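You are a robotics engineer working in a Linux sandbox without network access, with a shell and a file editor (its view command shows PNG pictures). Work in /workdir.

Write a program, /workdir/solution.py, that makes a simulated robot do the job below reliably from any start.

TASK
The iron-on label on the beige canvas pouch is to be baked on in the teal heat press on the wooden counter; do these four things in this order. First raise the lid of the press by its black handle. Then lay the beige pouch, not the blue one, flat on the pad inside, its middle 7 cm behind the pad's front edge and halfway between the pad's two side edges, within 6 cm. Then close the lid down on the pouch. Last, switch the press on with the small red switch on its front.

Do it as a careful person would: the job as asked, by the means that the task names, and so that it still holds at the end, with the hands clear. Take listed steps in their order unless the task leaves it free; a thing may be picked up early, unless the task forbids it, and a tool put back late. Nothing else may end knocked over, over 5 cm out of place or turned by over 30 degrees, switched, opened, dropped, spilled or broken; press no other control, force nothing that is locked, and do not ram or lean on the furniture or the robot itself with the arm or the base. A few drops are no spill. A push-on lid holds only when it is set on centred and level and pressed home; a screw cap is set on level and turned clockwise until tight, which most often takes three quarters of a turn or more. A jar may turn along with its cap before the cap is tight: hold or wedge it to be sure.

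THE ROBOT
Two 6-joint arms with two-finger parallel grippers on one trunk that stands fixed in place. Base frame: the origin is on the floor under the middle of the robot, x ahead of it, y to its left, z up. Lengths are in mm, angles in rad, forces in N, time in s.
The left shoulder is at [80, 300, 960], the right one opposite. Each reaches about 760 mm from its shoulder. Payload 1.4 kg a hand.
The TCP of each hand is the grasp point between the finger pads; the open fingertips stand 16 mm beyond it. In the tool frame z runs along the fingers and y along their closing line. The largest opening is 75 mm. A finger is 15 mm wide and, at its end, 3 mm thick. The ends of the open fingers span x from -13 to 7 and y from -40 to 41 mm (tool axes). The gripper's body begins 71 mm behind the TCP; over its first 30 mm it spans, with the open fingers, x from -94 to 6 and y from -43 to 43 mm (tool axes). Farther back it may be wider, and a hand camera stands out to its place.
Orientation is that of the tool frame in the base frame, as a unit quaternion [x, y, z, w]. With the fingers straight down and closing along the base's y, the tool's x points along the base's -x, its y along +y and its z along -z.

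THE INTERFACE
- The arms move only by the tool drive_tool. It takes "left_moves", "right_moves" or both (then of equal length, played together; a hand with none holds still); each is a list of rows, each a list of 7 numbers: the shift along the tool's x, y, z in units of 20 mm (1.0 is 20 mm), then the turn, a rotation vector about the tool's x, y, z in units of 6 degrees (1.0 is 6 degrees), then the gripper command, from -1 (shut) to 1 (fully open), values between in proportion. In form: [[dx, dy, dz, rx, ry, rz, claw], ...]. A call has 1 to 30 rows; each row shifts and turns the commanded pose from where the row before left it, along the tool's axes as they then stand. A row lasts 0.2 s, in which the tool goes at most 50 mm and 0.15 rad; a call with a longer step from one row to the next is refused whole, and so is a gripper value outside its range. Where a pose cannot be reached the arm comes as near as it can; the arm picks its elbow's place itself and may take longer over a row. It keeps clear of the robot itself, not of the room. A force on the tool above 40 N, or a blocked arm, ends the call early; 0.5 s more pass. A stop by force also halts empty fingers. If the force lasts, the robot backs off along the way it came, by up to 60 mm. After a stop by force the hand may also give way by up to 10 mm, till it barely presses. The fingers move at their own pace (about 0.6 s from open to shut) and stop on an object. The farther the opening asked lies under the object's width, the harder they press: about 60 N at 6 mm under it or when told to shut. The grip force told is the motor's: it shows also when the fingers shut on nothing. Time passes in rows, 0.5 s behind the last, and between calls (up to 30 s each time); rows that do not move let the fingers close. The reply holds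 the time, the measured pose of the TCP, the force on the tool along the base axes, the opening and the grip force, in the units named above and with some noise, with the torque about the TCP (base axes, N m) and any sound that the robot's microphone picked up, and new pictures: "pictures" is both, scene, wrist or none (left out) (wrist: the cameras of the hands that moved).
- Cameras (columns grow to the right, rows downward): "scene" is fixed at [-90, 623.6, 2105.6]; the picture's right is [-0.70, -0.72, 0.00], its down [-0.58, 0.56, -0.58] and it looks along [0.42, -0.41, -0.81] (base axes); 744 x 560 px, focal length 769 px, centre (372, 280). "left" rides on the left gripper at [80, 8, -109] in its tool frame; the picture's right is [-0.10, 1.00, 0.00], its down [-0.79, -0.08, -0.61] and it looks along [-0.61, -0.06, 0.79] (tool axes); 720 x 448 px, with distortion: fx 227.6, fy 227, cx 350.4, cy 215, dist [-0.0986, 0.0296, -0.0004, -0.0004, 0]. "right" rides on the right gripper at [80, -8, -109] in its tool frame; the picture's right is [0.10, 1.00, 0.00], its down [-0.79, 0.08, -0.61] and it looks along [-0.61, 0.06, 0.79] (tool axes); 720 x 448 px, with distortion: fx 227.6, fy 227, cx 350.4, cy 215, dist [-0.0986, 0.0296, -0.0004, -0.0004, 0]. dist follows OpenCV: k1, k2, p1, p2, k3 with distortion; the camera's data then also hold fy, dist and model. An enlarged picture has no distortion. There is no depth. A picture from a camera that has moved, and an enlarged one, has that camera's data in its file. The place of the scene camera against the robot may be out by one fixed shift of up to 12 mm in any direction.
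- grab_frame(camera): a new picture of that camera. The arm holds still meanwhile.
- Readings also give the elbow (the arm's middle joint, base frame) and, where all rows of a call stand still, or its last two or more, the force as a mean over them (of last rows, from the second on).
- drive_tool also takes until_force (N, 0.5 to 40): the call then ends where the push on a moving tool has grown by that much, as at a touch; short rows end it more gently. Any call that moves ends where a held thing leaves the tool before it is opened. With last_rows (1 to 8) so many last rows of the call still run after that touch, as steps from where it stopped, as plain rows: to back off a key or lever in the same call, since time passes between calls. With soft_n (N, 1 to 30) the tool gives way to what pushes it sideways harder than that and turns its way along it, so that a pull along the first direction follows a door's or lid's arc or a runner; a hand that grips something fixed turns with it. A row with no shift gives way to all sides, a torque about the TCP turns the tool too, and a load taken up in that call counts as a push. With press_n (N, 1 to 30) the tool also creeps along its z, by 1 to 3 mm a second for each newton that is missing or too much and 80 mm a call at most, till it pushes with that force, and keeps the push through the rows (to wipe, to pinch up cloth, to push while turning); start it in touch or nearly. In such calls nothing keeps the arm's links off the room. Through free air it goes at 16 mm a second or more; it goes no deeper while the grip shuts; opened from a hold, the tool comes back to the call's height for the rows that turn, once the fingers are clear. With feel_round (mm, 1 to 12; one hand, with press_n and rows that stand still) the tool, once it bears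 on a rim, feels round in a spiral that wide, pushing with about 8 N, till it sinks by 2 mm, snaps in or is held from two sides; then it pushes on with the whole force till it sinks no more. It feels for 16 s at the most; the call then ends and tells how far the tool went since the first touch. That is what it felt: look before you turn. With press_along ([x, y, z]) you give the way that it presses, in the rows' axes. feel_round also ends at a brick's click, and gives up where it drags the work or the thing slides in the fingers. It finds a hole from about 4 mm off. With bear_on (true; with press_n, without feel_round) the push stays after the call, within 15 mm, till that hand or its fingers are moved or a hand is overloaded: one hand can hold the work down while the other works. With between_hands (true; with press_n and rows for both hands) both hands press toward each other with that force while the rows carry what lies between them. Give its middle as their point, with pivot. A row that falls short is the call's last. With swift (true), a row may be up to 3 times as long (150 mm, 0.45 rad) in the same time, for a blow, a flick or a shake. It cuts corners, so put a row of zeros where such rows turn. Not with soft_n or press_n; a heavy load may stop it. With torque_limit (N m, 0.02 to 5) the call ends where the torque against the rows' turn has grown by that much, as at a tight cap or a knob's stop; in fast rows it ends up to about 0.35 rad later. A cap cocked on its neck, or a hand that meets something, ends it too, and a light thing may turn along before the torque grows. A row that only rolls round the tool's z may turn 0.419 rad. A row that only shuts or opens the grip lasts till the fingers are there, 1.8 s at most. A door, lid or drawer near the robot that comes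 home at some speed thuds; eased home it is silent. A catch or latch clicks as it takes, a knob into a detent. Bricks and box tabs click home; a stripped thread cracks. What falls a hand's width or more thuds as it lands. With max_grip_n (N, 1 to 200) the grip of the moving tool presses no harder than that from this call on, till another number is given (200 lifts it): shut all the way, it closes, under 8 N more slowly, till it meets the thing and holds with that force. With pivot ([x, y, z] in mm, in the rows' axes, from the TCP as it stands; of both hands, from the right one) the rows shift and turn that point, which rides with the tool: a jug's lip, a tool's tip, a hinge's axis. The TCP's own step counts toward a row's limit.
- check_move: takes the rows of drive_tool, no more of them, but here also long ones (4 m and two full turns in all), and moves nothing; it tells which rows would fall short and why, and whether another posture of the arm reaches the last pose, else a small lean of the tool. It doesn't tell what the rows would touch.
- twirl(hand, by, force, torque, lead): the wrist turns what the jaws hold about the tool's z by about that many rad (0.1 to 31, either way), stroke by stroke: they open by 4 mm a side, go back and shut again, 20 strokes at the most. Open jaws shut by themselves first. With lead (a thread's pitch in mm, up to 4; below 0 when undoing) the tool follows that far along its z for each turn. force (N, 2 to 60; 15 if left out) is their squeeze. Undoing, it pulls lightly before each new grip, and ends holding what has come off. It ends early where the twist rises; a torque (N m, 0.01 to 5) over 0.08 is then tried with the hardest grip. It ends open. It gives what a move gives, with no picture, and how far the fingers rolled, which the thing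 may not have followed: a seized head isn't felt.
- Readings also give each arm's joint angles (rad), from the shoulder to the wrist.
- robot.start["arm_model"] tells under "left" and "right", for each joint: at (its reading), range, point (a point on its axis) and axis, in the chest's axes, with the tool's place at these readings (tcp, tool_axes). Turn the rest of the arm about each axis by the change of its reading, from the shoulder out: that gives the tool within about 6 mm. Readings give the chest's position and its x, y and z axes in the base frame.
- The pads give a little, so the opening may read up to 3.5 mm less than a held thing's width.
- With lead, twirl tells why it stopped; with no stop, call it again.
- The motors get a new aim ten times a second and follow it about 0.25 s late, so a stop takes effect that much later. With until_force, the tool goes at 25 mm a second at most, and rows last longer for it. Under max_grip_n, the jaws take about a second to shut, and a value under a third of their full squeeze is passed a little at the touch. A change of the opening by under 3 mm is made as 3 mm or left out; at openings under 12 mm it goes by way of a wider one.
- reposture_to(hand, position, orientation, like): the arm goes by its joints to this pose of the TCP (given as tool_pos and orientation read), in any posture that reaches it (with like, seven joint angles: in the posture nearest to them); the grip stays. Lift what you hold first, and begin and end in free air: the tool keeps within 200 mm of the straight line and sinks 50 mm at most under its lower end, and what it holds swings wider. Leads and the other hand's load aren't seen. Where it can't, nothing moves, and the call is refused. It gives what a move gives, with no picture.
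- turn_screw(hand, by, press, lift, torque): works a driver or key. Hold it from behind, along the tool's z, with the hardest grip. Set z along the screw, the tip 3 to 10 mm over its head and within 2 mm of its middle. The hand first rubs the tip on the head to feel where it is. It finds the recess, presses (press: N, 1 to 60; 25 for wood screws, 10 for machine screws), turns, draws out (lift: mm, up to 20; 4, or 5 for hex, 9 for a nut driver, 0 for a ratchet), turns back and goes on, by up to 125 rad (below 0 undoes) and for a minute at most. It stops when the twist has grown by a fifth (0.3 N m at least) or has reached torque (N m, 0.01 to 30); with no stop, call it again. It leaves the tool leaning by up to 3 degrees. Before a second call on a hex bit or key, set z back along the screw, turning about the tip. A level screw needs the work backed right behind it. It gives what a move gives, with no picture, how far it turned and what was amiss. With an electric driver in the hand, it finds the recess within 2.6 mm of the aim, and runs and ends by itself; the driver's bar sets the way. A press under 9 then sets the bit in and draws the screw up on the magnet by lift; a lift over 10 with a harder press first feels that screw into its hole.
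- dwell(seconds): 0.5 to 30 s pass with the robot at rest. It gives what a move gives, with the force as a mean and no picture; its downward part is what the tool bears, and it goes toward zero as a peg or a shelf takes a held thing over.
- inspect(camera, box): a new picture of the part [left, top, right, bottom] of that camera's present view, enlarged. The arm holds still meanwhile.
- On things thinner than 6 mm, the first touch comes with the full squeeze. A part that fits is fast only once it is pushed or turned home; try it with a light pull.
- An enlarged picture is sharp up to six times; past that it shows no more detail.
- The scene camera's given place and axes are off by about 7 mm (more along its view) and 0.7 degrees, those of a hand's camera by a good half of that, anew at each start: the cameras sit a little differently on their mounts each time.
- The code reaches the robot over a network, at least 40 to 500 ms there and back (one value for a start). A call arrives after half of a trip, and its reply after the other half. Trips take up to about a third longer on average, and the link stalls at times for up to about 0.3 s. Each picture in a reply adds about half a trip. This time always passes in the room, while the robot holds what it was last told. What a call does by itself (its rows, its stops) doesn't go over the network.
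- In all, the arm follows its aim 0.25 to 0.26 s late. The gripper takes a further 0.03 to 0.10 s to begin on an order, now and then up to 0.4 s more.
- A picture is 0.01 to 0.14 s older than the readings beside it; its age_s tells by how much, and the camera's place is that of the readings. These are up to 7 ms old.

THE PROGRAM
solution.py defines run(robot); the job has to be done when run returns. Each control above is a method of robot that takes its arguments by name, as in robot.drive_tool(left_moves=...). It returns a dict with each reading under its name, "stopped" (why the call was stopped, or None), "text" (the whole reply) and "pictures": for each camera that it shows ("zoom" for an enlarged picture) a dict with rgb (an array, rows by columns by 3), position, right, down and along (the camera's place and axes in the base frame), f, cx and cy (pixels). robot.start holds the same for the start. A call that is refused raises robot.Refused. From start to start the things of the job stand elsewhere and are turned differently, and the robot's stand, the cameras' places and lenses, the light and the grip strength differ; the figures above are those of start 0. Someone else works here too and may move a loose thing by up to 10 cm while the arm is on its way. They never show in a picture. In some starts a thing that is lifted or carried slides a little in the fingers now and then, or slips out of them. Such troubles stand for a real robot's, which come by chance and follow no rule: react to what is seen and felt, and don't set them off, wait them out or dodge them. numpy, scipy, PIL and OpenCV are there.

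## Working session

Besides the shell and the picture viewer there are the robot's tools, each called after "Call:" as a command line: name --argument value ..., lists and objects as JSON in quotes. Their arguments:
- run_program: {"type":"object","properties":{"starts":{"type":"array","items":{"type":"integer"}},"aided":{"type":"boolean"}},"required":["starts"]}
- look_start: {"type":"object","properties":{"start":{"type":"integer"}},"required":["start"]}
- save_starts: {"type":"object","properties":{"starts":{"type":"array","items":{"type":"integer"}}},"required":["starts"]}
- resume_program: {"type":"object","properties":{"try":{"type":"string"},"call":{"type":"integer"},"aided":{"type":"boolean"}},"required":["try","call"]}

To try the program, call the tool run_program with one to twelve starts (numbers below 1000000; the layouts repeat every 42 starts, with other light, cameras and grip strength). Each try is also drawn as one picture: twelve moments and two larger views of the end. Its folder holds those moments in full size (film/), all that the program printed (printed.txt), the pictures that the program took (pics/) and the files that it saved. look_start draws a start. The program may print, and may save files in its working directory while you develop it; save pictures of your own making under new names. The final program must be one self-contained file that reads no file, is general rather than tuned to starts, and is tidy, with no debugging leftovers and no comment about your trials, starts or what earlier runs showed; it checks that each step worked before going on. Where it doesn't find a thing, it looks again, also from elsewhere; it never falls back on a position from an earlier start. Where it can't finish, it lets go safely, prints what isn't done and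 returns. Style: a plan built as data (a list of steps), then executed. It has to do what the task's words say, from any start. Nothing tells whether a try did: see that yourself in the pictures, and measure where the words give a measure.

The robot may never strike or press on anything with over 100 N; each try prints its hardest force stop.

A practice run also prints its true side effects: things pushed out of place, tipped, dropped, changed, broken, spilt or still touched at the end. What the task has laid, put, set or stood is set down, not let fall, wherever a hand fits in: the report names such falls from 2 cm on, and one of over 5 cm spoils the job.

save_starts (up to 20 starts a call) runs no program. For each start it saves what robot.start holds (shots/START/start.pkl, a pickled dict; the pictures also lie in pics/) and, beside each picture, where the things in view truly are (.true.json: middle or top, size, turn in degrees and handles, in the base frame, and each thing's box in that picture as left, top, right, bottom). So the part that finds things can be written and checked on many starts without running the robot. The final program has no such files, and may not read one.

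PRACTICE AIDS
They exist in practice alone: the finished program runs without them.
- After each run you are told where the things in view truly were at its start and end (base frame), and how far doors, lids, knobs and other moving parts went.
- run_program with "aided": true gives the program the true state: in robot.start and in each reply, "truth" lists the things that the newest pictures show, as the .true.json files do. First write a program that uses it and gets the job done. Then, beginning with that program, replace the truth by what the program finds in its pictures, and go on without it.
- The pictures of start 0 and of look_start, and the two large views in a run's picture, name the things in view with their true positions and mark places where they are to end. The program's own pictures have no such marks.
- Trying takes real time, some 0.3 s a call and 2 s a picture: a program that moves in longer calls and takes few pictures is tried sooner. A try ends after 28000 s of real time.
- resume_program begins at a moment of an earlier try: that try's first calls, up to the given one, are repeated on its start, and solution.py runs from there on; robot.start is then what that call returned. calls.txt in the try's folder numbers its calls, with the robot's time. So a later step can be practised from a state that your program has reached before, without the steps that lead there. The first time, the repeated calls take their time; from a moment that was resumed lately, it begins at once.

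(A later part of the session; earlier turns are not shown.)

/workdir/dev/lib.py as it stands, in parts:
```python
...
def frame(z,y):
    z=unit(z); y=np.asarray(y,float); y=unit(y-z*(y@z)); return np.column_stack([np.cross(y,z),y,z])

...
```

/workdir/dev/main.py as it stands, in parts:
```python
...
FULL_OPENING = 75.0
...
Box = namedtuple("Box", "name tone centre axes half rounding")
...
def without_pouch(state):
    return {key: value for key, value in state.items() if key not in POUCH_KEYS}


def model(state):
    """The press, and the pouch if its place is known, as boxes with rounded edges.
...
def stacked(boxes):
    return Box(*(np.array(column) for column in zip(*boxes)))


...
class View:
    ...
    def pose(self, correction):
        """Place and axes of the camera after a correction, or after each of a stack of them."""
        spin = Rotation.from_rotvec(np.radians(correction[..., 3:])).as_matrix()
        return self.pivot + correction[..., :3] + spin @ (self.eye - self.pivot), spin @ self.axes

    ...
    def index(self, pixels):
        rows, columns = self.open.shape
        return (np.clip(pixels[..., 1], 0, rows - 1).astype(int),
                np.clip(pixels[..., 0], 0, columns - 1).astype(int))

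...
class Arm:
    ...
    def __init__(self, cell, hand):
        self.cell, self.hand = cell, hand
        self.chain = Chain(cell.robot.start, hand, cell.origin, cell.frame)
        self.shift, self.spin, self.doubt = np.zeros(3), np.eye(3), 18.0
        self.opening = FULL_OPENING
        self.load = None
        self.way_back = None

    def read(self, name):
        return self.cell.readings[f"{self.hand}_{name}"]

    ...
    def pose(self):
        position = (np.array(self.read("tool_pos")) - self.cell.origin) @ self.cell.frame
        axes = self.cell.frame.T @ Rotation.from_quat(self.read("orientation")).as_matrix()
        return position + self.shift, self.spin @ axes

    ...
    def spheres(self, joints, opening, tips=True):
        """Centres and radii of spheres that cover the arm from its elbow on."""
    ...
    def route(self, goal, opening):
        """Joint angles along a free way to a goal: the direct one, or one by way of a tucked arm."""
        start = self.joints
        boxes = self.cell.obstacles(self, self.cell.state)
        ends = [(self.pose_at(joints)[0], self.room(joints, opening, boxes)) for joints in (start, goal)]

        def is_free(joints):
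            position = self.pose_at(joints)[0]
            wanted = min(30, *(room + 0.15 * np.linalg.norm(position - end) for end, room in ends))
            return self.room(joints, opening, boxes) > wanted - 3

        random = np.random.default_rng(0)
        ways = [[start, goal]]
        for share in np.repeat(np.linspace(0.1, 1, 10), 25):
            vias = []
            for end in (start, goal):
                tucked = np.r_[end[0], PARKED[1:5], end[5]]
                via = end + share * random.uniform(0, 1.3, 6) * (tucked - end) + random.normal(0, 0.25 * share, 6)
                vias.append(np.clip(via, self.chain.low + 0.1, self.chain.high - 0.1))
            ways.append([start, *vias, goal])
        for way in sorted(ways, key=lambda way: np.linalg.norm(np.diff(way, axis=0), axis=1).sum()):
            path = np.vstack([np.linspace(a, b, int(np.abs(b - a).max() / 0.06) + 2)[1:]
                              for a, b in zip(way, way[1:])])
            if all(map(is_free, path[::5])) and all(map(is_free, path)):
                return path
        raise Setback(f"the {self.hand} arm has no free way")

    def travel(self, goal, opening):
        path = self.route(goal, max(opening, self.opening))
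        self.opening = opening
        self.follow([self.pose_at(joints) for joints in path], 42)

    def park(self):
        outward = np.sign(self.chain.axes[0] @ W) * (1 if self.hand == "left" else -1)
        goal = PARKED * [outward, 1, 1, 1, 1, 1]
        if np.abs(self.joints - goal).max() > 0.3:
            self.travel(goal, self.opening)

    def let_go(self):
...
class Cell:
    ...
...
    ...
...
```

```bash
        eye, axes = (picture["position"] - self.origin) @ self.frame, self.frame.T @ camera_axes(picture)
        if arm is None:
            return View(picture, eye, axes, MIDDLE)
        position, tool = arm.pose
        view = View(picture, position + arm.spin @ (eye + arm.shift - position), arm.spin @ axes, position)
        for hull in gripper_hulls(arm.read("width")) + ([] if arm.load is None else [arm.load]):
            view.hide(position + hull @ tool.T)
        return view

    def survey(self):
        """Measure lid and pouch with the scene camera; whether it saw the pouch."""
        view = self.view("scene")
        state = {**without_pouch(self.state), **self.scene_correction}
        state["lid"] = scan(view, state, "lid", [state["lid"], *np.arange(0, 58, 2.0)])
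        match = refine(view, state, state, {"lid": 2}, (5, 4, 3))
        if match.good[match.names == "lid"].sum() >= 15:
            self.state["lid"] = match.state["lid"]
        held = any(arm.load is not None for arm in self.arms)
        match = None if held else find_pouch(view, {**state, "lid": self.state["lid"]}, {})
        if match:
            self.state.update({key: match.state[key] for key in POUCH_KEYS})
        return match is not None

    def look(self, arm):
        """Measure with the scene camera and the hand's: the hand's true pose, lid, switch and pouch."""
        seen = self.survey()
        view = self.view(arm.hand, arm)
        spread = {**camera_spread(arm.doubt, arm.doubt / 4), "lid": 0.7}
        if seen:
            match = register(view, self.state, {**spread, **pouch_spread(2.5, 1)})
        else:
            match = register(view, without_pouch(self.state), spread)
            found = None if arm.load is not None else find_pouch(view, match.state, spread)
            if found is None and "pouch_u" in self.state:
                kept = refine(view, {**self.state, **match.state}, self.state,
                              {**spread, **pouch_spread(3, 1.5)}, (9, 7, 5, 4))
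                found = kept if shows_label(kept, 12) else None
            match = found or match
        if match.weights @ match.good < max(25, 0.35 * match.weights.sum()):
            raise Setback(f"the {arm.hand} hand's picture does not show the press clearly")
        correction = correction_in(match.state)
        arm.shift = arm.shift + correction[:3]
        arm.spin = Rotation.from_rotvec(np.radians(correction[3:])).as_matrix() @ arm.spin
        arm.doubt = 10.0
        self.state = {key: value for key, value in match.state.items() if key not in CAMERA_KEYS}
        return view, match

    def obstacles(self, arm, state):
        """The press, the counter, room for what else stands on it, the trunk and the other arm."""
        def block(low, high, origin=np.zeros(3), axes=np.eye(3)):
            low, high = np.array(low, float), np.array(high, float)
            return Box("", None, origin + axes @ (low + high) / 2, axes, (high - low) / 2, 0)

        edge, base = state["edge"], (-self.origin @ self.frame, self.frame.T)
        boxes = model(state) + [
            block((edge, -2000, -900), (700, 2000, 0)),
            block((edge + 30, 230, 0), (700, 2000, 140)),
            block((edge, -2000, 0), (700, -490, 25)),
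            block((-90, -390, 0), (150, 390, 900), *base),
            block((-60, -60, 0), (60, 60, 2100), *base),
        ]
        other = next(other for other in self.arms if other is not arm)
        centres, radii = other.spheres(other.joints, other.opening)
        ends = np.argsort(-radii)[:11]
        boxes += [block(centre - 45, centre + 45) for centre in [*centres[ends], other.pose[0]]]
        return stacked(boxes)

    def choose(self, plan, keys):
        """Of the moves that plan makes from the keys, the one that suits an arm best: (cost, key, move)."""
        best, scenery = (np.inf, None, None), {}
        moves = [(move.cost + self.tried[plan.__name__, key], key, move)
                 for key in keys for move in [plan(*key)] if move]
        for cost, key, move in sorted(moves, key=lambda entry: entry[0]):
            if cost >= best[0]:
                break
            arm, postures = move.arm, []
            for pose in move.poses:
                postures.append(arm.solve(pose))
                if postures[-1] is None:
                    break
            if postures[-1] is None:
                continue
            margin = min(map(arm.chain.margin, postures))
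            cost += 4 * max(0, 1 - margin / 0.35) ** 2 + 0.15 * np.abs(postures[0] - arm.joints).max()
            cost += 0 if arm.is_near(move.poses[0], 60, 10) else 1
            if cost >= best[0]:
                continue
            room = np.inf
            for joints, lid in zip(postures, move.lids or [self.state["lid"]] * len(postures)):
                if (arm, lid) not in scenery:
                    scenery[arm, lid] = self.obstacles(arm, {**without_pouch(self.state), "lid": lid})
                room = min(room, arm.room(joints, move.opening, scenery[arm, lid], tips=False))
            cost += 4 * max(0, 1 - room / 25) ** 2
            if room > 4 and cost < best[0]:
                best = cost, key, move
        return best

    def approach(self, plan, keys):
        """Take a hand to the viewpoint of the best move and look; choose again until the choice stands."""
        looked = None
        for _ in range(4):
            _, key, move = self.choose(plan, keys)
            if move is None:
                raise Setback("no arm can reach it")
            if move.arm is looked and move.arm.is_near(move.poses[0], 60, 10):
                self.tried[plan.__name__, key] += 0.4
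                return key, move
            for arm in self.arms:
                if arm is not move.arm:
                    arm.park()
            try:
                move.arm.travel(move.arm.solve(move.poses[0]), move.opening)
                self.look(move.arm)
            except Setback:
                self.tried[plan.__name__, key] += 2
                raise
            looked = move.arm
        raise Setback("the view keeps changing")

    def pouch(self):
        if "pouch_u" not in self.state:
            raise Setback("the pouch is not where it was")
        return pouch_pose(self.state)


# ------------------------------------------------------------------------------------- steps

def shifted(pose, shift):
    return pose[0] + shift, pose[1]


def backed(pose, distance):
    return shifted(pose, -distance * pose[1][:, 2])


def swing_lid(cell, target):
    """Take the handle between the jaws and lead it round the hinge to the target angle."""
    rising = target > cell.state["lid"]
    depth = 3 if rising else 15

    def on_bar(lid, side, yaw, pitch, tipping, v):
        axes = turn(V, np.radians(tipping * lid / LID_AIM)) @ tool_axes(pitch, yaw, side, across=V)
        return bar_at(lid) + v * V + depth * axes[:, 2], axes

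    def handle(arm, side, yaw, pitch, tipping, v):
        lids = np.linspace(cell.state["lid"], max(target, 0), 4)
        poses = [on_bar(lid, side, yaw, pitch, tipping, v) for lid in lids]
        cost = (yaw / 45) ** 2 + (v / 50) ** 2 + (LID_AIM - tipping) / 60 + ((pitch - 15) / 30) ** 2
        return Move(cost, arm, 56, [backed(poses[0], 90), *poses, backed(poses[-1], 80)], [lids[0], *lids, lids[-1]])

    keys = list(itertools.product(cell.arms, (1, -1), range(-45, 46, 15), (0, 10, 20, 30), (-40, -20, 0, 20), (-25, 0, 25)))
    key, move = cell.approach(handle, keys)
    arm = move.arm
    arm.reach(backed(move.poses[1], 45), tolerance=5)
    cell.look(arm)
    move = handle(*key)
    arm.way_back = [], move.opening, [-75 * move.poses[1][1][:, 2]]
    arm.reach(move.poses[1], step=8)
    arm.grip(0, force=20)
    if abs(arm.read("width") - BAR_WIDTH) > 6:
        raise Setback("the handle is not between the fingers")
    arm.way_back = [], move.opening, [-75 * move.poses[-1][1][:, 2]]
    lid = cell.state["lid"]
    if rising:
        arm.follow([on_bar(angle, *key[1:]) for angle in np.linspace(lid, target, 22)[1:]], 20)
    else:
        gently = min(lid, 8)
        arm.follow([on_bar(angle, *key[1:]) for angle in np.linspace(lid, gently, 18)[1:]], 20)
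        arm.follow([on_bar(angle, *key[1:]) for angle in np.linspace(gently, target, 18)[1:]], 6)
    arm.let_go()
    cell.look(arm)


def search_pouch(cell):
    """Look for the pouch from above, part by part of the counter."""
    for spot in SEARCH_SPOTS:
        def gaze(arm, side, yaw, pitch, distance):
            pose = np.array(spot, float), tool_axes(pitch, yaw, side)
            return Move(((pitch - 45) / 20) ** 2 + (distance / 300), arm, 0,
                        [shifted(backed(pose, distance), -40 * pose[1][:, 0])])

        if "pouch_u" in cell.state:
            return
        cell.approach(gaze, list(itertools.product(cell.arms, (1, -1), range(-60, 61, 20), (30, 45, 60), (220, 300))))
    cell.pouch()


def slide_pouch(cell, destination):
    """Press the shut fingers on the pouch's middle and slide it along what it lies on."""
    def stroke(arm, side, yaw, pitch):
        centre, _ = cell.pouch()
        axes = tool_axes(pitch, yaw, side)
        touch = centre + (POUCH_HALF[2] + 2) * W - axes @ (-3, 0, FINGER_TIP), axes
        end = shifted(touch, np.r_[destination - centre[:2], 0])
        cost = ((pitch - 45) / 20) ** 2 + (yaw / 70) ** 2
        return Move(cost, arm, 0, [shifted(backed(touch, 100), 50 * W), touch, end, shifted(backed(end, 100), 50 * W)])

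    level = cell.state["pouch_w"]
    key, move = cell.approach(stroke, list(itertools.product(cell.arms, (1, -1), range(-60, 61, 15), (35, 45, 55, 65))))
    arm = move.arm
    arm.reach(shifted(move.poses[1], 30 * W), step=20, tolerance=6)
    before = cell.pouch()[0]
    cell.look(arm)
    if np.linalg.norm(cell.pouch()[0] - before) > 15 or cell.state["pouch_w"] != level:
        raise Setback("the pouch has been moved")
    _, touch, end, away = stroke(*key).poses
    arm.way_back = [], 0, [60 * W]
    arm.follow([shifted(touch, -PRESS_DEPTH * W)], 7)
    pressed = arm.pose[0]
    way = end[0] - touch[0]
    for _ in range(3):
        left = (pressed + way - arm.pose[0]) * (1, 1, 0)
        if left @ unit(way) > 5:
            arm.nudge(left)
    arm.nudge((PRESS_DEPTH + 25) * W, 12)
    arm.way_back = None
    arm.follow([away])
    cell.look(arm)


def pinch_pose(centre, axes, edge, side, yaw, pitch, v):
    """Jaws round the part of a pouch that overhangs the counter, and how far they overlap it."""
    tool = tool_axes(pitch, yaw, side)
    ahead = turn(W, np.radians(yaw)) @ U
    corners = np.array([(-13, 0, FINGER_TIP), (7, 0, FINGER_TIP)]) @ tool.T
    position = np.array([edge - EDGE_GAP - corners[:, 0].max(), centre[1] + v, centre[2]])
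    local, backward = (position + corners - centre) @ axes[:, :2], -ahead @ axes[:, :2]
    if (np.abs(local) > POUCH_HALF[:2] - 8).any():
        return None, 0
    overlap = ((POUCH_HALF[:2] - np.sign(backward) * local) / np.maximum(np.abs(backward), 1e-6)).min()
    far_end = (centre - position) @ ahead + np.abs(ahead @ axes) @ POUCH_HALF
    return (position + far_end * np.tan(np.radians(pitch)) * W, tool), overlap


def laying_poses(hold, side, yaw, pitch):
    """Above and on the pad for a pouch held at `hold` (tool axes), and how far it stays short of the goal."""
    tool = tool_axes(pitch, yaw, side)
    tips = np.array([(-13, 0, FINGER_TIP), (7, 0, FINGER_TIP)]) @ tool[0]
    u, v = GOAL - tool[:2] @ hold
    short = max(0, u + tips.max() + PAD_GAP - PAD_FRONT)
    w = PAD_TOP + POUCH_HALF[2] + (hold[2] + POUCH_HALF[0]) * np.sin(np.radians(pitch))
    down = np.array([u - short, v, w]), tool
    return [shifted(down, CARRY_HEIGHT * W), down, shifted(down, -70 * turn(W, np.radians(yaw)) @ U)], short


def best_laying(cell, arm, side, hold):
    def laying(yaw, pitch):
        poses, short = laying_poses(hold, side, yaw, pitch)
        return Move((short / 30) ** 2 + (pitch / 5) ** 2 + (yaw / 90) ** 2, arm, 24, poses)

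    return cell.choose(laying, list(itertools.product(range(-60, 61, 10), (0, 4, 8))))


def pinching(cell, centre, arm, side, yaw, pitch, v):
    """The move that takes a pouch lying at centre by its overhang and lifts it over the counter."""
    pose, overlap = pinch_pose(centre, cell.pouch()[1], cell.state["edge"], side, yaw, pitch, v)
    if overlap < 20:
        return None
    hold = (centre - pose[0]) @ tool_axes(0, yaw, side)
    cost = (max(0, 32 - overlap) / 8) ** 2 + (pitch / 5) ** 2 + (hold[0] / 45) ** 2 + (yaw / 60) ** 2
    lifts = [shifted(pose, shift) for shift in ((0, 0, 15), (25, 0, 45), (60, 0, PAD_TOP + CARRY_HEIGHT))]
    return Move(cost, arm, 40, [shifted(backed(pose, 45), 120 * W), backed(pose, overlap + 20), pose, *lifts])


def carry_pouch(cell, pinch, keys):
    """Pinch the pouch's overhang, carry it over counter and press, and set it down on the pad."""
    key, move = cell.approach(pinch, keys)
    arm, side = key[:2]
    arm.reach(shifted(move.poses[1], 65 * W), step=20, tolerance=8)
    cell.look(arm)
    move = pinch(*key)
    if move is None:
        raise Setback("the pouch no longer overhangs there")
    _, before, at, *lifts = move.poses
    centre, axes = cell.pouch()
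    level = np.r_[1, 1, 0] * (at[0] - centre) + centre - at[0]
    arm.reach(shifted(before, level))
    arm.way_back = [], move.opening, [before[0] - at[0]]
    arm.reach(shifted(at, level), step=8)
    arm.reach(at)
    arm.grip(0)
    if not EMPTY < arm.read("width") < 10:
        raise Setback("the pouch is not between the fingers")
    position, tool = arm.pose
    flat = tool_axes(0, np.degrees(np.arctan2(tool[1, 2], tool[0, 2])), side)
    hold = (centre - position) @ flat * (1, 0, 1)
    arm.load = hold + np.array(list(itertools.product((-1, 1), repeat=3))) * POUCH_HALF @ axes.T @ flat
    cell.state = without_pouch(cell.state)
    arm.way_back = [lifts[0], at], move.opening, [before[0] - at[0]]
    _, _, laying = best_laying(cell, arm, side, hold)
    if laying is None:
        raise Setback("the pad is out of reach")
    arm.follow(lifts, 12)
    arm.way_back = [*lifts[::-1], at], move.opening, [before[0] - at[0]]
    above, down, clear = laying.poses
    arm.reach(above, step=20, tolerance=6)
    cell.look(arm)
    if arm.read("width") < EMPTY:
        raise Setback("the pouch has slipped out")
    arm.reach(above, tolerance=4)
    arm.way_back = [], laying.opening, [(PAD_TOP + POUCH_HALF[2] - down[0][2]) * W,
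                                        clear[0] - down[0] + (PAD_TOP + POUCH_HALF[2] - down[0][2]) * W]
    arm.reach(down, step=6, tolerance=4)
    arm.let_go()
    arm.follow([shifted(arm.pose, 90 * W)])
    cell.look(arm)


def move_pouch(cell):
    """Bring the pouch one stage on: to the counter's edge, from there to the pad, there to the goal."""
    search_pouch(cell)
    centre, axes = cell.pouch()
    if centre[2] > PAD_TOP:
        slide_pouch(cell, GOAL)
        return
    nominal = np.array([0, 0, 65.0])
    extra = {(arm, side): best_laying(cell, arm, side, nominal)[0] for arm in cell.arms for side in (1, -1)}
    keys = [(*grip, *rest) for grip in extra if extra[grip] < np.inf
            for rest in itertools.product(range(-45, 46, 15), (0, 4, 8), range(-75, 76, 15))]

    def pinch_from(spot, arm, side, *rest):
        move = pinching(cell, cell.pouch()[0] if spot is None else np.array(spot), arm, side, *rest)
        if move is None:
            return None
        sliding = 0 if spot is None else SLIDE_COST + np.linalg.norm(spot - centre) / 100
        return move._replace(cost=move.cost + extra[arm, side] + sliding)

    def pinch(*key):
        return pinch_from(None, *key)

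    along, across = np.abs(axes[:2]) @ POUCH_HALF
    inside = np.clip(along - 55, *SAFE_INSIDE)
    spots = [(cell.state["edge"] + inside, v, centre[2]) for v in np.arange(-175 - across, -470 + across, -25)]
    _, key, _ = cell.choose(pinch_from, [(spot, *key) for spot in [None, *spots] for key in keys])
    if key is None:
        raise Setback("no arm can take the pouch")
    if key[0] is None:
        carry_pouch(cell, pinch, keys)
    else:
        slide_pouch(cell, np.array(key[0][:2]))


def read_switch(cell, arm):
    view, match = cell.look(arm)
    scores = [Outline(view, {**match.state, "switch": angle}).agreement(correction_in(match.state), 3)
              for angle in (0.0, SWITCH_ON)]
    if abs(scores[1] - scores[0]) > 2:
        cell.state["switch"] = SWITCH_ON * np.argmax(scores)


def flip_switch(cell):
    """Slip the lower fingertip under the switch's lever and lift it."""
    opening = 64

    def shovel(arm, side, yaw, pitch):
        axes = tool_axes(pitch, yaw, side)
        tip = axes @ (-3, 0, FINGER_TIP) - (opening / 2 + 3) * np.sign(axes[2, 1]) * axes[:, 1]
        under = np.array([-4 - 10 * abs(np.sin(np.radians(yaw))), SWITCH_PIVOT[1], 5]) - tip, axes
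        ahead = turn(W, np.radians(yaw)) @ U
        cost = ((pitch - 22) / 6) ** 2 + (yaw / 20) ** 2
        return Move(cost, arm, opening, [shifted(under, 35 * W - 70 * ahead), shifted(under, -32 * ahead), under,
                                         shifted(under, 20 * W)])

    key, move = cell.approach(shovel, list(itertools.product(cell.arms, (1, -1), range(-30, 31, 10), (18, 22, 26))))
    arm, (back, before, under, _) = move.arm, move.poses
    arm.reach(shifted(before, 8 * W))
    read_switch(cell, arm)
    if switch_is_on(cell):
        arm.follow([back])
        return
    arm.reach(before, tolerance=2.5)
    arm.way_back = [], opening, [(back[0] - under[0]) * (1, 1, 0)]
    arm.reach(under, step=6, tolerance=3.5)
    clicks = cell.clicks
    for _ in range(7):
        if cell.clicks == clicks and arm.pose[0][2] < under[0][2] + 16:
            arm.nudge(7 * W, 4)
    arm.let_go()
    read_switch(cell, arm)


def clear_hands(cell):
    for arm in cell.arms:
        arm.park()
    cell.survey()


def lid_is_open(cell):
    return cell.state["lid"] > LID_OPEN


def pouch_is_laid(cell):
    if "pouch_u" not in cell.state:
        return False
    centre, _ = cell.pouch()
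    return centre[2] > PAD_TOP and np.linalg.norm(centre[:2] - GOAL) < GOAL_TOLERANCE


def lid_is_shut(cell):
    return cell.state["lid"] < LID_SHUT


def switch_is_on(cell):
    return cell.state["switch"] == SWITCH_ON


def hands_are_clear(cell):
    return all(arm.pose[0][0] < cell.state["edge"] - 80 for arm in cell.arms)


Step = namedtuple("Step", "name is_done act attempts")

PLAN = [
    Step("raise the lid", lid_is_open, partial(swing_lid, target=LID_AIM), 5),
    Step("lay the beige pouch on the pad", pouch_is_laid, move_pouch, 14),
    Step("close the lid", lid_is_shut, partial(swing_lid, target=LID_HOME), 5),
    Step("switch the press on", switch_is_on, flip_switch, 6),
    Step("take the hands away", hands_are_clear, clear_hands, 3),
]


def carry_out(cell, step):
    """Attempt a step until it is seen to be done; whether it is."""
    for _ in range(step.attempts):
        if step.is_done(cell):
            return True
        try:
            step.act(cell)
        except (Setback, cell.robot.Refused) as reason:
            print(f"{step.name}: {reason}; looking again")
            for arm in cell.arms:
                arm.let_go()
            cell.survey()
    return step.is_done(cell)


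def run(robot):
    left = list(PLAN)
    try:
        cell = Cell(robot)
        while left and carry_out(cell, left[0]):
            left.pop(0)
        if left:
            carry_out(cell, PLAN[-1])
    except (Setback, robot.Refused) as reason:
        print(f"stopping: {reason}")
    print("not done: " + ", ".join(step.name for step in left) if left else "all steps are done")
E
python - <<'E'
s=open('part1.py').read()
s=s.replace("from collections import namedtuple\n","from collections import Counter, namedtuple\nfrom functools import partial\n")
s=s.replace('''LID_AIM, LID_OPEN, LID_SHUT = 54.0, 47.0, 0.8
''','''GOAL_TOLERANCE = 25.0
LID_AIM, LID_OPEN = 54.0, 46.0
LID_HOME, LID_SHUT = -4.0, 0.8

# Handling the pouch (mm).
SAFE_INSIDE = (30.0, 45.0)
EDGE_GAP, PAD_GAP = 10.0, 7.0
PRESS_DEPTH, CARRY_HEIGHT = 24.0, 38.0
SLIDE_COST = 3.0
SEARCH_SPOTS = [(40, -300, 0), (120, 0, PAD_TOP), (200, -300, 0), (60, -480, 0)]
''')
s=s.replace('''FULL_OPENING = 75.0
''','''FULL_OPENING = 75.0
EMPTY = 1.5
PARKED = np.array([0.9, -0.6, 2.1, 0.6, 1.57, 0.0])
''')
s=s.replace('eye, axes = picture["position"], np.column_stack([picture[key] for key in ("right", "down", "along")])','eye, axes = picture["position"], camera_axes(picture)')
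s=s.replace('''def correction_in(state):''','''def camera_axes(picture):
    return np.column_stack([picture[key] for key in ("right", "down", "along")])


def correction_in(state):''')
t=open('part2.py').read()
t=t.replace('''def camera_axes(picture):
    return np.column_stack([picture[key] for key in ("right", "down", "along")])


''','')
open('main.py','w').write(s+t)
E
rm part2.py; mv part1.py part1_old.py; sed -i 's/import part1 as M/import main as M/' t5.py t6.py
cat > wrap.py <<'E'
"""development wrapper: logs around main.py"""
import sys, time, functools, traceback
sys.path.insert(0,'/workdir/dev')
sys.modules.pop('main',None)
import numpy as np, main as M
from dbg import overlay
np.set_printoptions(precision=1,suppress=True,linewidth=220)
LOG=open('log.txt','w') if not getattr(sys,'offline',0) else sys.stdout
def log(*a): print(*a,file=LOG,flush=True)
def fmt(x):
    if isinstance(x,M.Arm): return x.hand
    if isinstance(x,(tuple,list)): return '('+' '.join(fmt(y) for y in x)+')'
    if isinstance(x,(float,np.floating)): return '%.1f'%x
    return str(x)
def st(s): return ' '.join('%s=%.1f'%(k.replace('pouch_','p'),v) for k,v in s.items() if k not in M.CAMERA_KEYS and k!='edge')
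N=[0]; TR={}
def truth(cell):
    out=''
    for t in cell.readings.get('truth') or []:
        if t['name']=='heat press lid':
            TR['lid']=t['now']; v=M.unit(t['axis']); u=np.array([v[1],-v[0],0]); TR['A']=np.column_stack([u,v,M.W]); TR['O']=np.array(t['pivot'])-TR['A']@M.HINGE
    for t in cell.readings.get('truth') or []:
        if t['name']=='heat press power switch': TR['sw']=t['now']
        if t['name']=='canvas pouch' and 'O' in TR:
            c=(np.array(t['centre'])-TR['O'])@TR['A']
            if abs(c[0]-387)>15: out+=' pouch %s yaw %.0f tilt %s'%(c,(t['yaw']-np.degrees(np.arctan2(TR['A'][1,0],TR['A'][0,0])))%180,t['tilt'])
    return (' | TRUE lid %s sw %s'%(TR.get('lid'),TR.get('sw'))+out) if TR else ''
_call=M.Cell.call
def call(self,control,**kw):
    N[0]+=1; r=_call(self,control,**kw)
    ex=[l for l in r['text'].split('\n') if not l.startswith(('left_','right_','time_s','chest','stops so far')) and 'joints allow' not in l and l.strip()]
    if ex and control!='grab_frame': log('     #%d'%N[0],[e[:200] for e in ex])
    return r
M.Cell.call=call
_drive=M.Arm.drive
def drive(self,poses,step,**kw):
    r=_drive(self,poses,step,**kw); p,R=self.pose
    if poses: log('  #%d %s t=%.0f %s p'%(N[0],self.hand[0],self.cell.readings['time_s'],sys._getframe(1).f_code.co_name[:4]+'/'+sys._getframe(2).f_code.co_name[:6]),p,'err',p-poses[-1][0],np.degrees(M.rotation_vector(R@poses[-1][1].T)),'w',self.read('width'),'F',np.round(self.read('contact_force')),'m %.2f'%self.chain.margin(self.joints),truth(self.cell))
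    return r
M.Arm.drive=drive
_look=M.Cell.look
def look(self,arm):
    try: view,m=_look(self,arm)
    except M.Setback as e: log('LOOK FAILED',N[0],e); raise
    log('LOOK #%d'%N[0],arm.hand,'d',M.correction_in(m.state),'tot',arm.shift,np.degrees(M.rotation_vector(arm.spin)),'good %.0f/%.0f'%(m.weights@m.good,m.weights.sum()),'label %d/%d'%(m.good[m.names=='label'].sum(),(m.names=='label').sum()),st(self.state),truth(self))
    if not getattr(sys,'offline',0): overlay(M,view,m.state).save('ov%03d.jpg'%N[0],quality=85)
    return view,m
M.Cell.look=look
_survey=M.Cell.survey
def survey(self):
    r=_survey(self); log('  survey #%d'%N[0],r,st(self.state),truth(self)); return r
M.Cell.survey=survey
_choose=M.Cell.choose
def choose(self,plan,keys):
    t=time.process_time(); r=_choose(self,plan,keys); log('CHOOSE',plan.__name__,'%.2f'%r[0],fmt(r[1]),r[2] and 'base %.2f margin %.2f'%(r[2].cost,min(r[2].arm.chain.margin(r[2].arm.solve(p)) for p in r[2].poses)),'cpu %.1f'%(time.process_time()-t)); return r
M.Cell.choose=choose
_co=M.carry_out
def co(cell,step):
    log('=====',step.name); return _co(cell,step)
M.carry_out=co
def pr(*a): print(*a); log('!!!',*a)
M.print=pr
def run(robot):
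    try: M.run(robot)
    except Exception: log(traceback.format_exc()); raise
E
cp wrap.py ../solution.py
cat > fake.py <<'E'
"""offline kinematic stand-in: perfect arms, no pictures; checks planning only"""
import sys; sys.offline=1
import pickle, json, numpy as np, io
import wrap; M=wrap.M
from scipy.spatial.transform import Rotation as Rot
class Refused(Exception): pass
class Fake:
    Refused=Refused
    def __init__(s,i):
        s.start=pickle.load(open(f'/workdir/shots/{i}/start.pkl','rb')); s.r=dict(s.start); d={}
        for c in ('left','right','scene'):
            for x in json.load(open(f'/workdir/shots/{i}/pics/000_{c}.true.json'))['things']:
                if x['name']!='canvas pouch' or c=='scene': d[x['name']]=x
        l=d['heat press lid']; v=M.unit(l['axis']); u=np.array([v[1],-v[0],0]); s.O=np.array(l['handles'][0])+30*u-170*M.W; s.A=np.column_stack([u,v,M.W])
        p=d['canvas pouch']; s.pouch=(np.array(p['centre'])-s.O)@s.A; s.yaw=p['yaw']-np.degrees(np.arctan2(u[1],u[0])); s.lid=0.; s.sw=0.
        s.ch={h:M.Chain(s.start,h,np.zeros(3),np.eye(3)) for h in ('left','right')}; s.t=0; s.hold=None
    def drive_tool(s,**kw):
        for h in ('left','right'):
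            rows=kw.get(h+'_moves')
            if not rows: continue
            p=np.array(s.r[h+'_tool_pos']); R=Rot.from_quat(s.r[h+'_orientation']).as_matrix(); c=s.ch[h]; arm=[a for a in s.cell.arms if a.hand==h][0]
            for r in rows:
                assert np.linalg.norm(r[:3])*20<=50 and np.radians(6*np.linalg.norm(r[3:6]))<=0.15
                p0=p; p=p+R@r[:3]*20; R=R@Rot.from_rotvec(np.radians(6*np.array(r[3:6]))).as_matrix(); s.t+=0.2
                q=c.inverse(p,R)
                if q is None or c.margin(q)<0: print('   ***** out of reach',h,q)
                P=(p-s.O)@s.A; RR=s.A.T@R; tip=P+16*RR[:,2]; w=(r[6]+1)*37.5
                if w<1:
                    if s.hold is None and np.linalg.norm((P-M.bar_at(s.lid))*[1,0,1])<22 and abs(P[1])<60: s.hold=('bar',np.linalg.norm(0))
                    elif s.hold is None and abs(RR[2,2])<0.3 and abs(P[2]-s.pouch[2])<30 and np.linalg.norm(P-s.pouch)<140 and s.r[h+'_width']>30: s.hold=('pouch',(s.pouch-P)@RR,s.yaw-np.degrees(np.arctan2(RR[1,2],RR[0,2])))
                    elif s.hold is None and tip[2]<s.pouch[2]-10 and np.linalg.norm(tip-s.pouch)<70 and abs(RR[2,2])>0.4: s.pouch=s.pouch+((p-p0)@s.A)*[1,1,0]
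                elif s.hold:
                    if s.hold[0]=='pouch': s.pouch[2]=78 if s.pouch[1]>-140 else 3
                    s.hold=None
                if s.hold and s.hold[0]=='bar': s.lid=max(0,np.degrees(M.angle_about(M.V,M.BAR-M.HINGE,P-M.HINGE)))
                if s.hold and s.hold[0]=='pouch': s.pouch=P+RR@s.hold[1]; s.yaw=s.hold[2]+np.degrees(np.arctan2(RR[1,2],RR[0,2]))
                if abs(w-64)<1 and abs(P[1]+120)<30 and P[0]>-25 and P[2]>55 and P[2]<80: s.sw=40.
                s.r[h+'_width']=w if not s.hold else (19 if s.hold[0]=='bar' else 3.5)
            j=np.array(s.r[h+'_joint angles']); j[c.moving]=q
            s.r.update({h+'_tool_pos':p.tolist(),h+'_orientation':Rot.from_matrix(R).as_quat().tolist(),h+'_joint angles':j.tolist()})
        s.t+=0.7
        return {**s.r,'stopped':None,'text':'','time_s':s.t}
def init(self,robot):
    self.robot,self.readings,self.clicks=robot,dict(robot.start),0; self.origin,self.frame=robot.O,robot.A; robot.cell=self
    self.arms=[M.Arm(self,h) for h in ('left','right')]; self.tried=M.Counter(); self.survey()
    rng=np.random.default_rng(SEED)
def survey(self):
    r=self.robot; self.state={'lid':r.lid,'switch':r.sw,'edge':-70.}
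    if not (r.hold and r.hold[0]=='pouch'): self.state.update(zip(M.POUCH_KEYS,[*r.pouch,r.yaw]))
def look(self,arm,*a,**k): self.survey(); wrap.log('LOOK',wrap.st(self.state))
M.Cell.__init__=init; M.Cell.survey=survey; M.Cell.look=look; M.read_switch=lambda cell,arm: cell.survey(); SEED=0
if __name__=='__main__':
    for i in sys.argv[1:]:
        print('######## start',i); f=Fake(int(i)); M.run(f); print('time',f.t)
E
OMP_NUM_THREADS=1 python fake.py 0 2>&1 | cut -c1-170
```

```text
######## start 0
===== raise the lid
CHOOSE handle 3.05 (left -1 15 0 -20 0) base 1.59 margin 0.29 cpu 1.2
  #1 r t=4 foll/travel p [-305.6 -731.9  245.8] err [-0.  0.  0.] [-0. -0. -0.] w 75.0 F [1. 0. 0.] m 0.94 
  #3 l t=13 foll/travel p [-114.1  -22.5  170. ] err [ 0. -0.  0.] [-0. -0.  0.] w 56.0 F [-0.  0.  0.] m 0.29 
LOOK lid=0.0 switch=0.0 pu=23.0 pv=-289.0 pw=3.0 pyaw=12.0
CHOOSE handle 1.73 (left -1 15 0 -20 0) base 1.59 margin 0.29 cpu 0.8
  #4 l t=15 foll/reach p [-70.6 -10.9 170. ] err [0. 0. 0.] [ 0. -0. -0.] w 56.0 F [-0.  0.  0.] m 0.36 
LOOK lid=0.0 switch=0.0 pu=23.0 pv=-289.0 pw=3.0 pyaw=12.0
  #5 l t=16 foll/reach p [-27.1   0.8 170. ] err [-0. -0.  0.] [-0.  0. -0.] w 56.0 F [-0.  0.  0.] m 0.39 
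  #6 l t=17 grip/swing_ p [-27.1   0.8 170. ] err [0. 0. 0.] [-0.  0.  0.] w 19 F [-0.  0.  0.] m 0.39 
  #7 l t=22 foll/swing_ p [165.8   0.8 470. ] err [0. 0. 0.] [-0.  0.  0.] w 19 F [-0.  0.  0.] m 0.29 
  #8 l t=23 grip/let_go p [165.8   0.8 470. ] err [0. 0. 0.] [0. 0. 0.] w 56.0 F [-0.  0.  0.] m 0.29 
  #9 l t=25 let_/swing_ p [ 97.8 -18.6 445.2] err [0. 0. 0.] [0. 0. 0.] w 56.0 F [-0.  0.  0.] m 0.60 
LOOK lid=54.4 switch=0.0 pu=23.0 pv=-289.0 pw=3.0 pyaw=12.0
===== lay the beige pouch on the pad
CHOOSE laying 4.51 (10 4) base 1.73 margin 0.26 cpu 0.0
CHOOSE laying 3.53 (30 4) base 2.37 margin 0.32 cpu 0.0
CHOOSE laying 3.37 (-10 0) base 1.01 margin 0.25 cpu 0.0
CHOOSE laying 2.56 (20 0) base 1.29 margin 0.49 cpu 0.0
CHOOSE pinch_from 8.72 ((-25.0 -292.1 3.0) right -1 -15 4 15) base 6.76 margin 0.24 cpu 1.3
CHOOSE stroke 1.24 (right -1 0 45) base 0.00 margin 0.92 cpu 0.1
  #10 l t=31 foll/travel p [-305.6  332.1  245.7] err [0. 0. 0.] [ 0. -0. -0.] w 56.0 F [-0.  0.  0.] m 0.94 
  #11 r t=37 foll/travel p [ -59. -292.  140.] err [ 0. -0. -0.] [-0.  0. -0.] w 0.0 F [1. 0. 0.] m 1.01 
LOOK lid=54.4 switch=0.0 pu=23.0 pv=-289.0 pw=3.0 pyaw=12.0
CHOOSE stroke 0.00 (right -1 0 45) base 0.00 margin 0.92 cpu 0.0
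  #12 r t=39 foll/reach p [  11.7 -292.    49.3] err [ 0.  0. -0.] [-0. -0.  0.] w 0.0 F [1. 0. 0.] m 0.92 
LOOK lid=54.4 switch=0.0 pu=23.0 pv=-289.0 pw=3.0 pyaw=12.0
  #13 r t=41 foll/slide_ p [  11.7 -292.    -4.7] err [ 0.  0. -0.] [-0. -0.  0.] w 0.0 F [1. 0. 0.] m 0.92 
  #14 r t=43 foll/nudge p [ -36.3 -295.1   -4.7] err [-0.  0.  0.] [-0.  0.  0.] w 0.0 F [1. 0. 0.] m 0.97 
  #15 r t=45 foll/nudge p [ -36.3 -295.1   44.3] err [ 0.  0. -0.] [ 0.  0. -0.] w 0.0 F [1. 0. 0.] m 0.97 
  #16 r t=47 foll/slide_ p [-107.  -295.1  140. ] err [ 0.  0. -0.] [ 0. -0.  0.] w 0.0 F [1. 0. 0.] m 1.03 
LOOK lid=54.4 switch=0.0 pu=-25.0 pv=-292.1 pw=3.0 pyaw=12.0
CHOOSE laying 4.31 (10 4) base 1.73 margin 0.26 cpu 0.0
CHOOSE laying 3.66 (30 4) base 2.37 margin 0.32 cpu 0.0
CHOOSE laying 3.47 (-10 0) base 1.01 margin 0.25 cpu 0.0
CHOOSE laying 2.46 (20 0) base 1.29 margin 0.49 cpu 0.0
CHOOSE pinch_from 5.04 (None right -1 -15 4 15) base 3.17 margin 0.24 cpu 1.0
CHOOSE pinch 5.04 (right -1 -15 4 15) base 3.17 margin 0.24 cpu 0.3
  #17 r t=52 foll/travel p [-142.  -265.4  139.4] err [-0.  0.  0.] [-0. -0.  0.] w 40.0 F [1. 0. 0.] m 0.27 
LOOK lid=54.4 switch=0.0 pu=-25.0 pv=-292.1 pw=3.0 pyaw=12.0
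CHOOSE pinch 3.84 (right -1 -15 4 15) base 3.17 margin 0.24 cpu 0.2
  #18 r t=53 foll/reach p [-152.7 -262.6   85.1] err [ 0.  0. -0.] [ 0. -0. -0.] w 40.0 F [1. 0. 0.] m 0.24 
LOOK lid=54.4 switch=0.0 pu=-25.0 pv=-292.1 pw=3.0 pyaw=12.0
  #19 r t=55 foll/reach p [-152.7 -262.6    6.9] err [ 0.  0. -0.] [-0. -0.  0.] w 40.0 F [1. 0. 0.] m 0.24 
  #20 r t=57 foll/reach p [ -98.8 -277.1    3. ] err [0. 0. 0.] [-0. -0.  0.] w 40.0 F [1. 0. 0.] m 0.25 
  #21 r t=58 foll/reach p [ -98.8 -277.1   16.2] err [-0.  0.  0.] [0. 0. 0.] w 40.0 F [1. 0. 0.] m 0.28 
  #22 r t=59 grip/carry_ p [ -98.8 -277.1   16.2] err [0. 0. 0.] [0. 0. 0.] w 3.5 F [1. 0. 0.] m 0.28 
CHOOSE laying 1.91 (20 0) base 0.77 margin 0.49 cpu 0.0
  #23 r t=63 foll/carry_ p [ -38.8 -277.1  129.2] err [-0.  0. -0.] [0. 0. 0.] w 3.5 F [1. 0. 0.] m 0.48 
  #24 r t=66 foll/reach p [  5.6 -30.  116. ] err [-0.  0. -0.] [ 0. -0. -0.] w 3.5 F [1. 0. 0.] m 0.49 
LOOK lid=54.4 switch=0.0
  #25 r t=67 foll/reach p [  5.6 -30.  116. ] err [-0.  0.  0.] [0. 0. 0.] w 3.5 F [1. 0. 0.] m 0.49 
  #26 r t=69 foll/reach p [  5.6 -30.   78. ] err [-0.  0. -0.] [0. 0. 0.] w 3.5 F [1. 0. 0.] m 0.49 
  #27 r t=70 grip/let_go p [  5.6 -30.   78. ] err [0. 0. 0.] [0. 0. 0.] w 24.0 F [1. 0. 0.] m 0.49 
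  #28 r t=72 let_/carry_ p [-60.2 -54.   78. ] err [-0.  0.  0.] [0. 0. 0.] w 24.0 F [1. 0. 0.] m 0.49 
  #29 r t=73 foll/carry_ p [-60.2 -54.  168. ] err [0. 0. 0.] [0. 0. 0.] w 24.0 F [1. 0. 0.] m 0.49 
LOOK lid=54.4 switch=0.0 pu=75.3 pv=0.3 pw=78.0 pyaw=47.0
===== close the lid
CHOOSE handle inf None None cpu 0.7
close the lid: no arm can reach it; looking again
!!! close the lid: no arm can reach it; looking again
CHOOSE handle inf None None cpu 0.7
close the lid: no arm can reach it; looking again
!!! close the lid: no arm can reach it; looking again
CHOOSE handle inf None None cpu 0.7
close the lid: no arm can reach it; looking again
!!! close the lid: no arm can reach it; looking again
CHOOSE handle inf None None cpu 0.7
close the lid: no arm can reach it; looking again
!!! close the lid: no arm can reach it; looking again
CHOOSE handle inf None None cpu 0.7
close the lid: no arm can reach it; looking again
!!! close the lid: no arm can reach it; looking again
===== take the hands away
  #31 r t=81 foll/travel p [-305.6 -731.9  245.8] err [-0. -0.  0.] [-0. -0. -0.] w 24.0 F [1. 0. 0.] m 0.94 
not done: close the lid, switch the press on, take the hands away
!!! not done: close the lid, switch the press on, take the hands away
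time 81.30000000000048
```

```bash
cd /workdir/dev; python - <<'E'
s=open('main.py').read()
i=s.index('    def obstacles(self, arm, state):'); j=s.index('    def choose(self')
s=s[:i]+'''    def obstacles(self, state, arms=()):
        """The press, the counter, room for what else stands on it, the robot's trunk and given arms."""
        def block(low, high, origin=np.zeros(3), axes=np.eye(3)):
            low, high = np.array(low, float), np.array(high, float)
            return Box("", None, origin + axes @ (low + high) / 2, axes, (high - low) / 2, 0)

        edge, base = state["edge"], (-self.origin @ self.frame, self.frame.T)
        boxes = model(state) + [
            block((edge, -2000, -900), (700, 2000, 0)),
            block((edge + 30, 230, 0), (700, 2000, 140)),
            block((edge, -2000, 0), (700, -490, 25)),
            block((-90, -390, 0), (150, 390, 900), *base),
            block((-60, -60, 0), (60, 60, 2100), *base),
        ]
        for arm in arms:
            centres, radii = arm.spheres(arm.joints, arm.opening)
            boxes += [block(centre - 45, centre + 45) for centre in [*centres[radii > 0], arm.pose[0]]]
        return stacked(boxes)

'''+s[j:]
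s=s.replace("boxes = self.cell.obstacles(self, self.cell.state)","boxes = self.cell.obstacles(self.cell.state, [arm for arm in self.cell.arms if arm is not self])")
s=s.replace('''                if (arm, lid) not in scenery:
                    scenery[arm, lid] = self.obstacles(arm, {**without_pouch(self.state), "lid": lid})
                room = min(room, arm.room(joints, move.opening, scenery[arm, lid], tips=False))''','''                if lid not in scenery:
                    scenery[lid] = self.obstacles({**without_pouch(self.state), "lid": lid})
                room = min(room, arm.room(joints, move.opening, scenery[lid], tips=False))''')
open('main.py','w').write(s)
E
OMP_NUM_THREADS=1 python fake.py 0 7 1 3 8 22 2>&1 | grep -v '^  #\|^LOOK\|^=====\|CHOOSE laying' | cut -c1-120
```

```text
######## start 0
CHOOSE handle 3.05 (left -1 15 0 -20 0) base 1.59 margin 0.29 cpu 1.2
CHOOSE handle 1.73 (left -1 15 0 -20 0) base 1.59 margin 0.29 cpu 0.8
CHOOSE pinch_from 8.72 ((-25.0 -292.1 3.0) right -1 -15 4 15) base 6.76 margin 0.24 cpu 1.3
CHOOSE stroke 1.24 (right -1 0 45) base 0.00 margin 0.92 cpu 0.1
CHOOSE stroke 0.00 (right -1 0 45) base 0.00 margin 0.92 cpu 0.0
CHOOSE pinch_from 5.04 (None right -1 -15 4 15) base 3.17 margin 0.24 cpu 1.0
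CHOOSE pinch 5.04 (right -1 -15 4 15) base 3.17 margin 0.24 cpu 0.3
CHOOSE pinch 3.84 (right -1 -15 4 15) base 3.17 margin 0.24 cpu 0.2
CHOOSE handle 5.43 (left 1 -15 0 -20 25) base 1.84 margin 0.09 cpu 0.7
CHOOSE handle 4.19 (left 1 -15 0 -20 25) base 1.84 margin 0.09 cpu 0.6
CHOOSE shovel 2.88 (left 1 0 26) base 0.44 margin 0.82 cpu 0.1
CHOOSE shovel 1.74 (left 1 0 26) base 0.44 margin 0.82 cpu 0.1
all steps are done
!!! all steps are done
time 126.80000000000099
######## start 7
CHOOSE handle 3.73 (left -1 15 0 -20 25) base 1.84 margin 0.22 cpu 1.2
CHOOSE handle 2.40 (left -1 15 0 -20 25) base 1.84 margin 0.22 cpu 1.1
CHOOSE pinch_from 9.05 ((-29.3 -281.3 3.0) left -1 0 4 -15) base 7.48 margin 0.33 cpu 1.0
CHOOSE stroke 1.23 (right -1 0 45) base 0.00 margin 0.87 cpu 0.1
CHOOSE stroke 0.00 (right -1 0 45) base 0.00 margin 0.87 cpu 0.0
CHOOSE pinch_from 6.07 (None left -1 0 4 -15) base 4.33 margin 0.33 cpu 0.8
CHOOSE pinch 6.07 (left -1 0 4 -15) base 4.33 margin 0.33 cpu 0.3
CHOOSE pinch 4.76 (left -1 0 4 -15) base 4.33 margin 0.33 cpu 0.2
CHOOSE stroke 1.27 (left -1 -15 45) base 0.05 margin 0.55 cpu 0.1
CHOOSE stroke 0.05 (left -1 -15 45) base 0.05 margin 0.55 cpu 0.0
CHOOSE handle 7.49 (left 1 -30 10 -40 25) base 2.29 margin 0.06 cpu 0.7
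CHOOSE handle 6.02 (left 1 -30 10 -40 25) base 2.29 margin 0.06 cpu 0.7
CHOOSE shovel 2.90 (left 1 0 26) base 0.44 margin 0.79 cpu 0.1
CHOOSE shovel 1.74 (left 1 0 26) base 0.44 margin 0.79 cpu 0.1
all steps are done
!!! all steps are done
time 152.69999999999993
######## start 1
CHOOSE handle 2.93 (left 1 -15 20 -40 0) base 1.71 margin 0.35 cpu 1.2
CHOOSE handle 1.71 (left 1 -15 20 -40 0) base 1.71 margin 0.35 cpu 0.8
CHOOSE pinch_from 10.23 ((-33.7 -301.6 3.0) right -1 -15 4 15) base 7.80 margin 0.18 cpu 2.2
CHOOSE stroke 1.22 (left 1 -15 45) base 0.05 margin 0.46 cpu 0.1
CHOOSE stroke 0.05 (left 1 -15 45) base 0.05 margin 0.46 cpu 0.0
CHOOSE pinch_from 6.14 (None right -1 -15 4 15) base 3.71 margin 0.18 cpu 1.3
CHOOSE pinch 6.14 (right -1 -15 4 15) base 3.71 margin 0.18 cpu 0.4
CHOOSE pinch 4.84 (right -1 -15 4 15) base 3.71 margin 0.18 cpu 0.3
CHOOSE stroke 1.21 (left 1 0 45) base 0.00 margin 0.63 cpu 0.1
CHOOSE stroke 0.00 (left 1 0 45) base 0.00 margin 0.63 cpu 0.0
CHOOSE handle 4.12 (left 1 -15 0 -20 25) base 1.84 margin 0.18 cpu 0.7
CHOOSE handle 2.94 (left 1 -15 0 -20 25) base 1.84 margin 0.18 cpu 0.7
CHOOSE shovel 2.87 (left 1 0 26) base 0.44 margin 0.76 cpu 0.1
CHOOSE shovel 1.74 (left 1 0 26) base 0.44 margin 0.76 cpu 0.1
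all steps are done
!!! all steps are done
time 143.50000000000034
######## start 3
CHOOSE handle 2.95 (left 1 -15 20 -40 0) base 1.71 margin 0.38 cpu 1.2
CHOOSE handle 1.71 (left 1 -15 20 -40 0) base 1.71 margin 0.38 cpu 0.7
CHOOSE pinch_from 10.52 ((-40.0 -372.3 3.0) right -1 -15 4 0) base 8.85 margin 0.25 cpu 2.0
CHOOSE stroke 1.19 (left 1 0 45) base 0.00 margin 0.51 cpu 0.1
CHOOSE stroke 0.00 (left 1 0 45) base 0.00 margin 0.51 cpu 0.0
CHOOSE pinch_from 6.52 (None right -1 -15 4 0) base 4.85 margin 0.25 cpu 1.2
CHOOSE pinch 6.52 (right -1 -15 4 0) base 4.85 margin 0.25 cpu 0.4
CHOOSE pinch 5.23 (right -1 -15 4 0) base 4.85 margin 0.25 cpu 0.3
CHOOSE stroke 1.22 (left -1 0 45) base 0.00 margin 0.55 cpu 0.1
CHOOSE stroke 0.00 (left -1 0 45) base 0.00 margin 0.55 cpu 0.0
CHOOSE handle 3.74 (left -1 15 0 -20 0) base 1.59 margin 0.19 cpu 0.7
CHOOSE handle 2.55 (left -1 15 0 -20 0) base 1.59 margin 0.19 cpu 0.7
CHOOSE shovel 2.85 (left -1 0 26) base 0.44 margin 0.36 cpu 0.1
CHOOSE shovel 1.74 (left -1 0 26) base 0.44 margin 0.36 cpu 0.1
all steps are done
!!! all steps are done
time 143.70000000000036
######## start 8
CHOOSE handle 3.17 (right -1 30 10 -20 -25) base 1.96 margin 0.36 cpu 1.1
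CHOOSE handle 1.96 (right -1 30 10 -20 -25) base 1.96 margin 0.36 cpu 0.9
CHOOSE pinch_from 9.18 ((-25.0 -292.0 3.0) left 1 -45 0 30) base 7.38 margin 0.23 cpu 1.1
CHOOSE stroke 1.14 (right -1 0 45) base 0.00 margin 0.40 cpu 0.1
CHOOSE stroke 0.00 (right -1 0 45) base 0.00 margin 0.40 cpu 0.0
CHOOSE pinch_from 5.33 (None left 1 -45 0 30) base 3.52 margin 0.23 cpu 0.7
CHOOSE pinch 5.33 (left 1 -45 0 30) base 3.52 margin 0.23 cpu 0.3
CHOOSE pinch 4.03 (left 1 -45 0 30) base 3.52 margin 0.23 cpu 0.3
CHOOSE handle 3.79 (right -1 45 10 -20 -25) base 2.51 margin 0.32 cpu 0.8
CHOOSE handle 2.54 (right -1 45 10 -20 -25) base 2.51 margin 0.32 cpu 0.7
CHOOSE shovel 2.90 (right -1 0 26) base 0.44 margin 0.46 cpu 0.1
CHOOSE shovel 1.74 (right -1 0 26) base 0.44 margin 0.46 cpu 0.1
not done: take the hands away
!!! not done: take the hands away
time 126.30000000000099
######## start 22
CHOOSE handle 3.17 (right -1 30 10 -20 -25) base 1.96 margin 0.36 cpu 1.1
CHOOSE handle 1.96 (right -1 30 10 -20 -25) base 1.96 margin 0.36 cpu 0.9
CHOOSE pinch_from 8.20 ((-25.0 -273.0 3.0) left -1 -30 4 30) base 6.76 margin 0.39 cpu 1.4
CHOOSE stroke 1.14 (right -1 0 45) base 0.00 margin 0.46 cpu 0.1
CHOOSE stroke 0.00 (right -1 0 45) base 0.00 margin 0.46 cpu 0.0
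CHOOSE pinch_from 4.53 (None left -1 -30 4 30) base 3.09 margin 0.39 cpu 0.9
CHOOSE pinch 4.53 (left -1 -30 4 30) base 3.09 margin 0.39 cpu 0.4
CHOOSE pinch 3.25 (left -1 -30 4 30) base 3.09 margin 0.39 cpu 0.3
CHOOSE handle 3.79 (right -1 45 10 -20 -25) base 2.51 margin 0.32 cpu 0.8
CHOOSE handle 2.54 (right -1 45 10 -20 -25) base 2.51 margin 0.32 cpu 0.7
CHOOSE shovel 2.90 (right -1 0 26) base 0.44 margin 0.46 cpu 0.1
CHOOSE shovel 1.74 (right -1 0 26) base 0.44 margin 0.46 cpu 0.1
not done: take the hands away
!!! not done: take the hands away
time 125.50000000000098
```

```bash
cd /workdir/dev; python - <<'E'
s=open('main.py').read()
s=s.replace('''    def park(self):
        outward = np.sign(self.chain.axes[0] @ W) * (1 if self.hand == "left" else -1)
        goal = PARKED * [outward, 1, 1, 1, 1, 1]
        if np.abs(self.joints - goal).max() > 0.3:
            self.travel(goal, self.opening)
''','''    def is_parked(self):
        return np.abs(self.joints - self.parked).max() < 0.3

    def park(self):
        if not self.is_parked():
            self.travel(self.parked, self.opening)
''')
s=s.replace('''        self.opening = FULL_OPENING
        self.load = None
''','''        outward = np.sign(self.chain.axes[0] @ W) * (1 if hand == "left" else -1)
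        self.parked = PARKED * [outward, 1, 1, 1, 1, 1]
        self.opening = FULL_OPENING
        self.load = None
''')
s=s.replace('''    return all(arm.pose[0][0] < cell.state["edge"] - 80 for arm in cell.arms)''','''    return all(arm.is_parked() for arm in cell.arms)''')
open('main.py','w').write(s)
E
```

```text
(no output)
```

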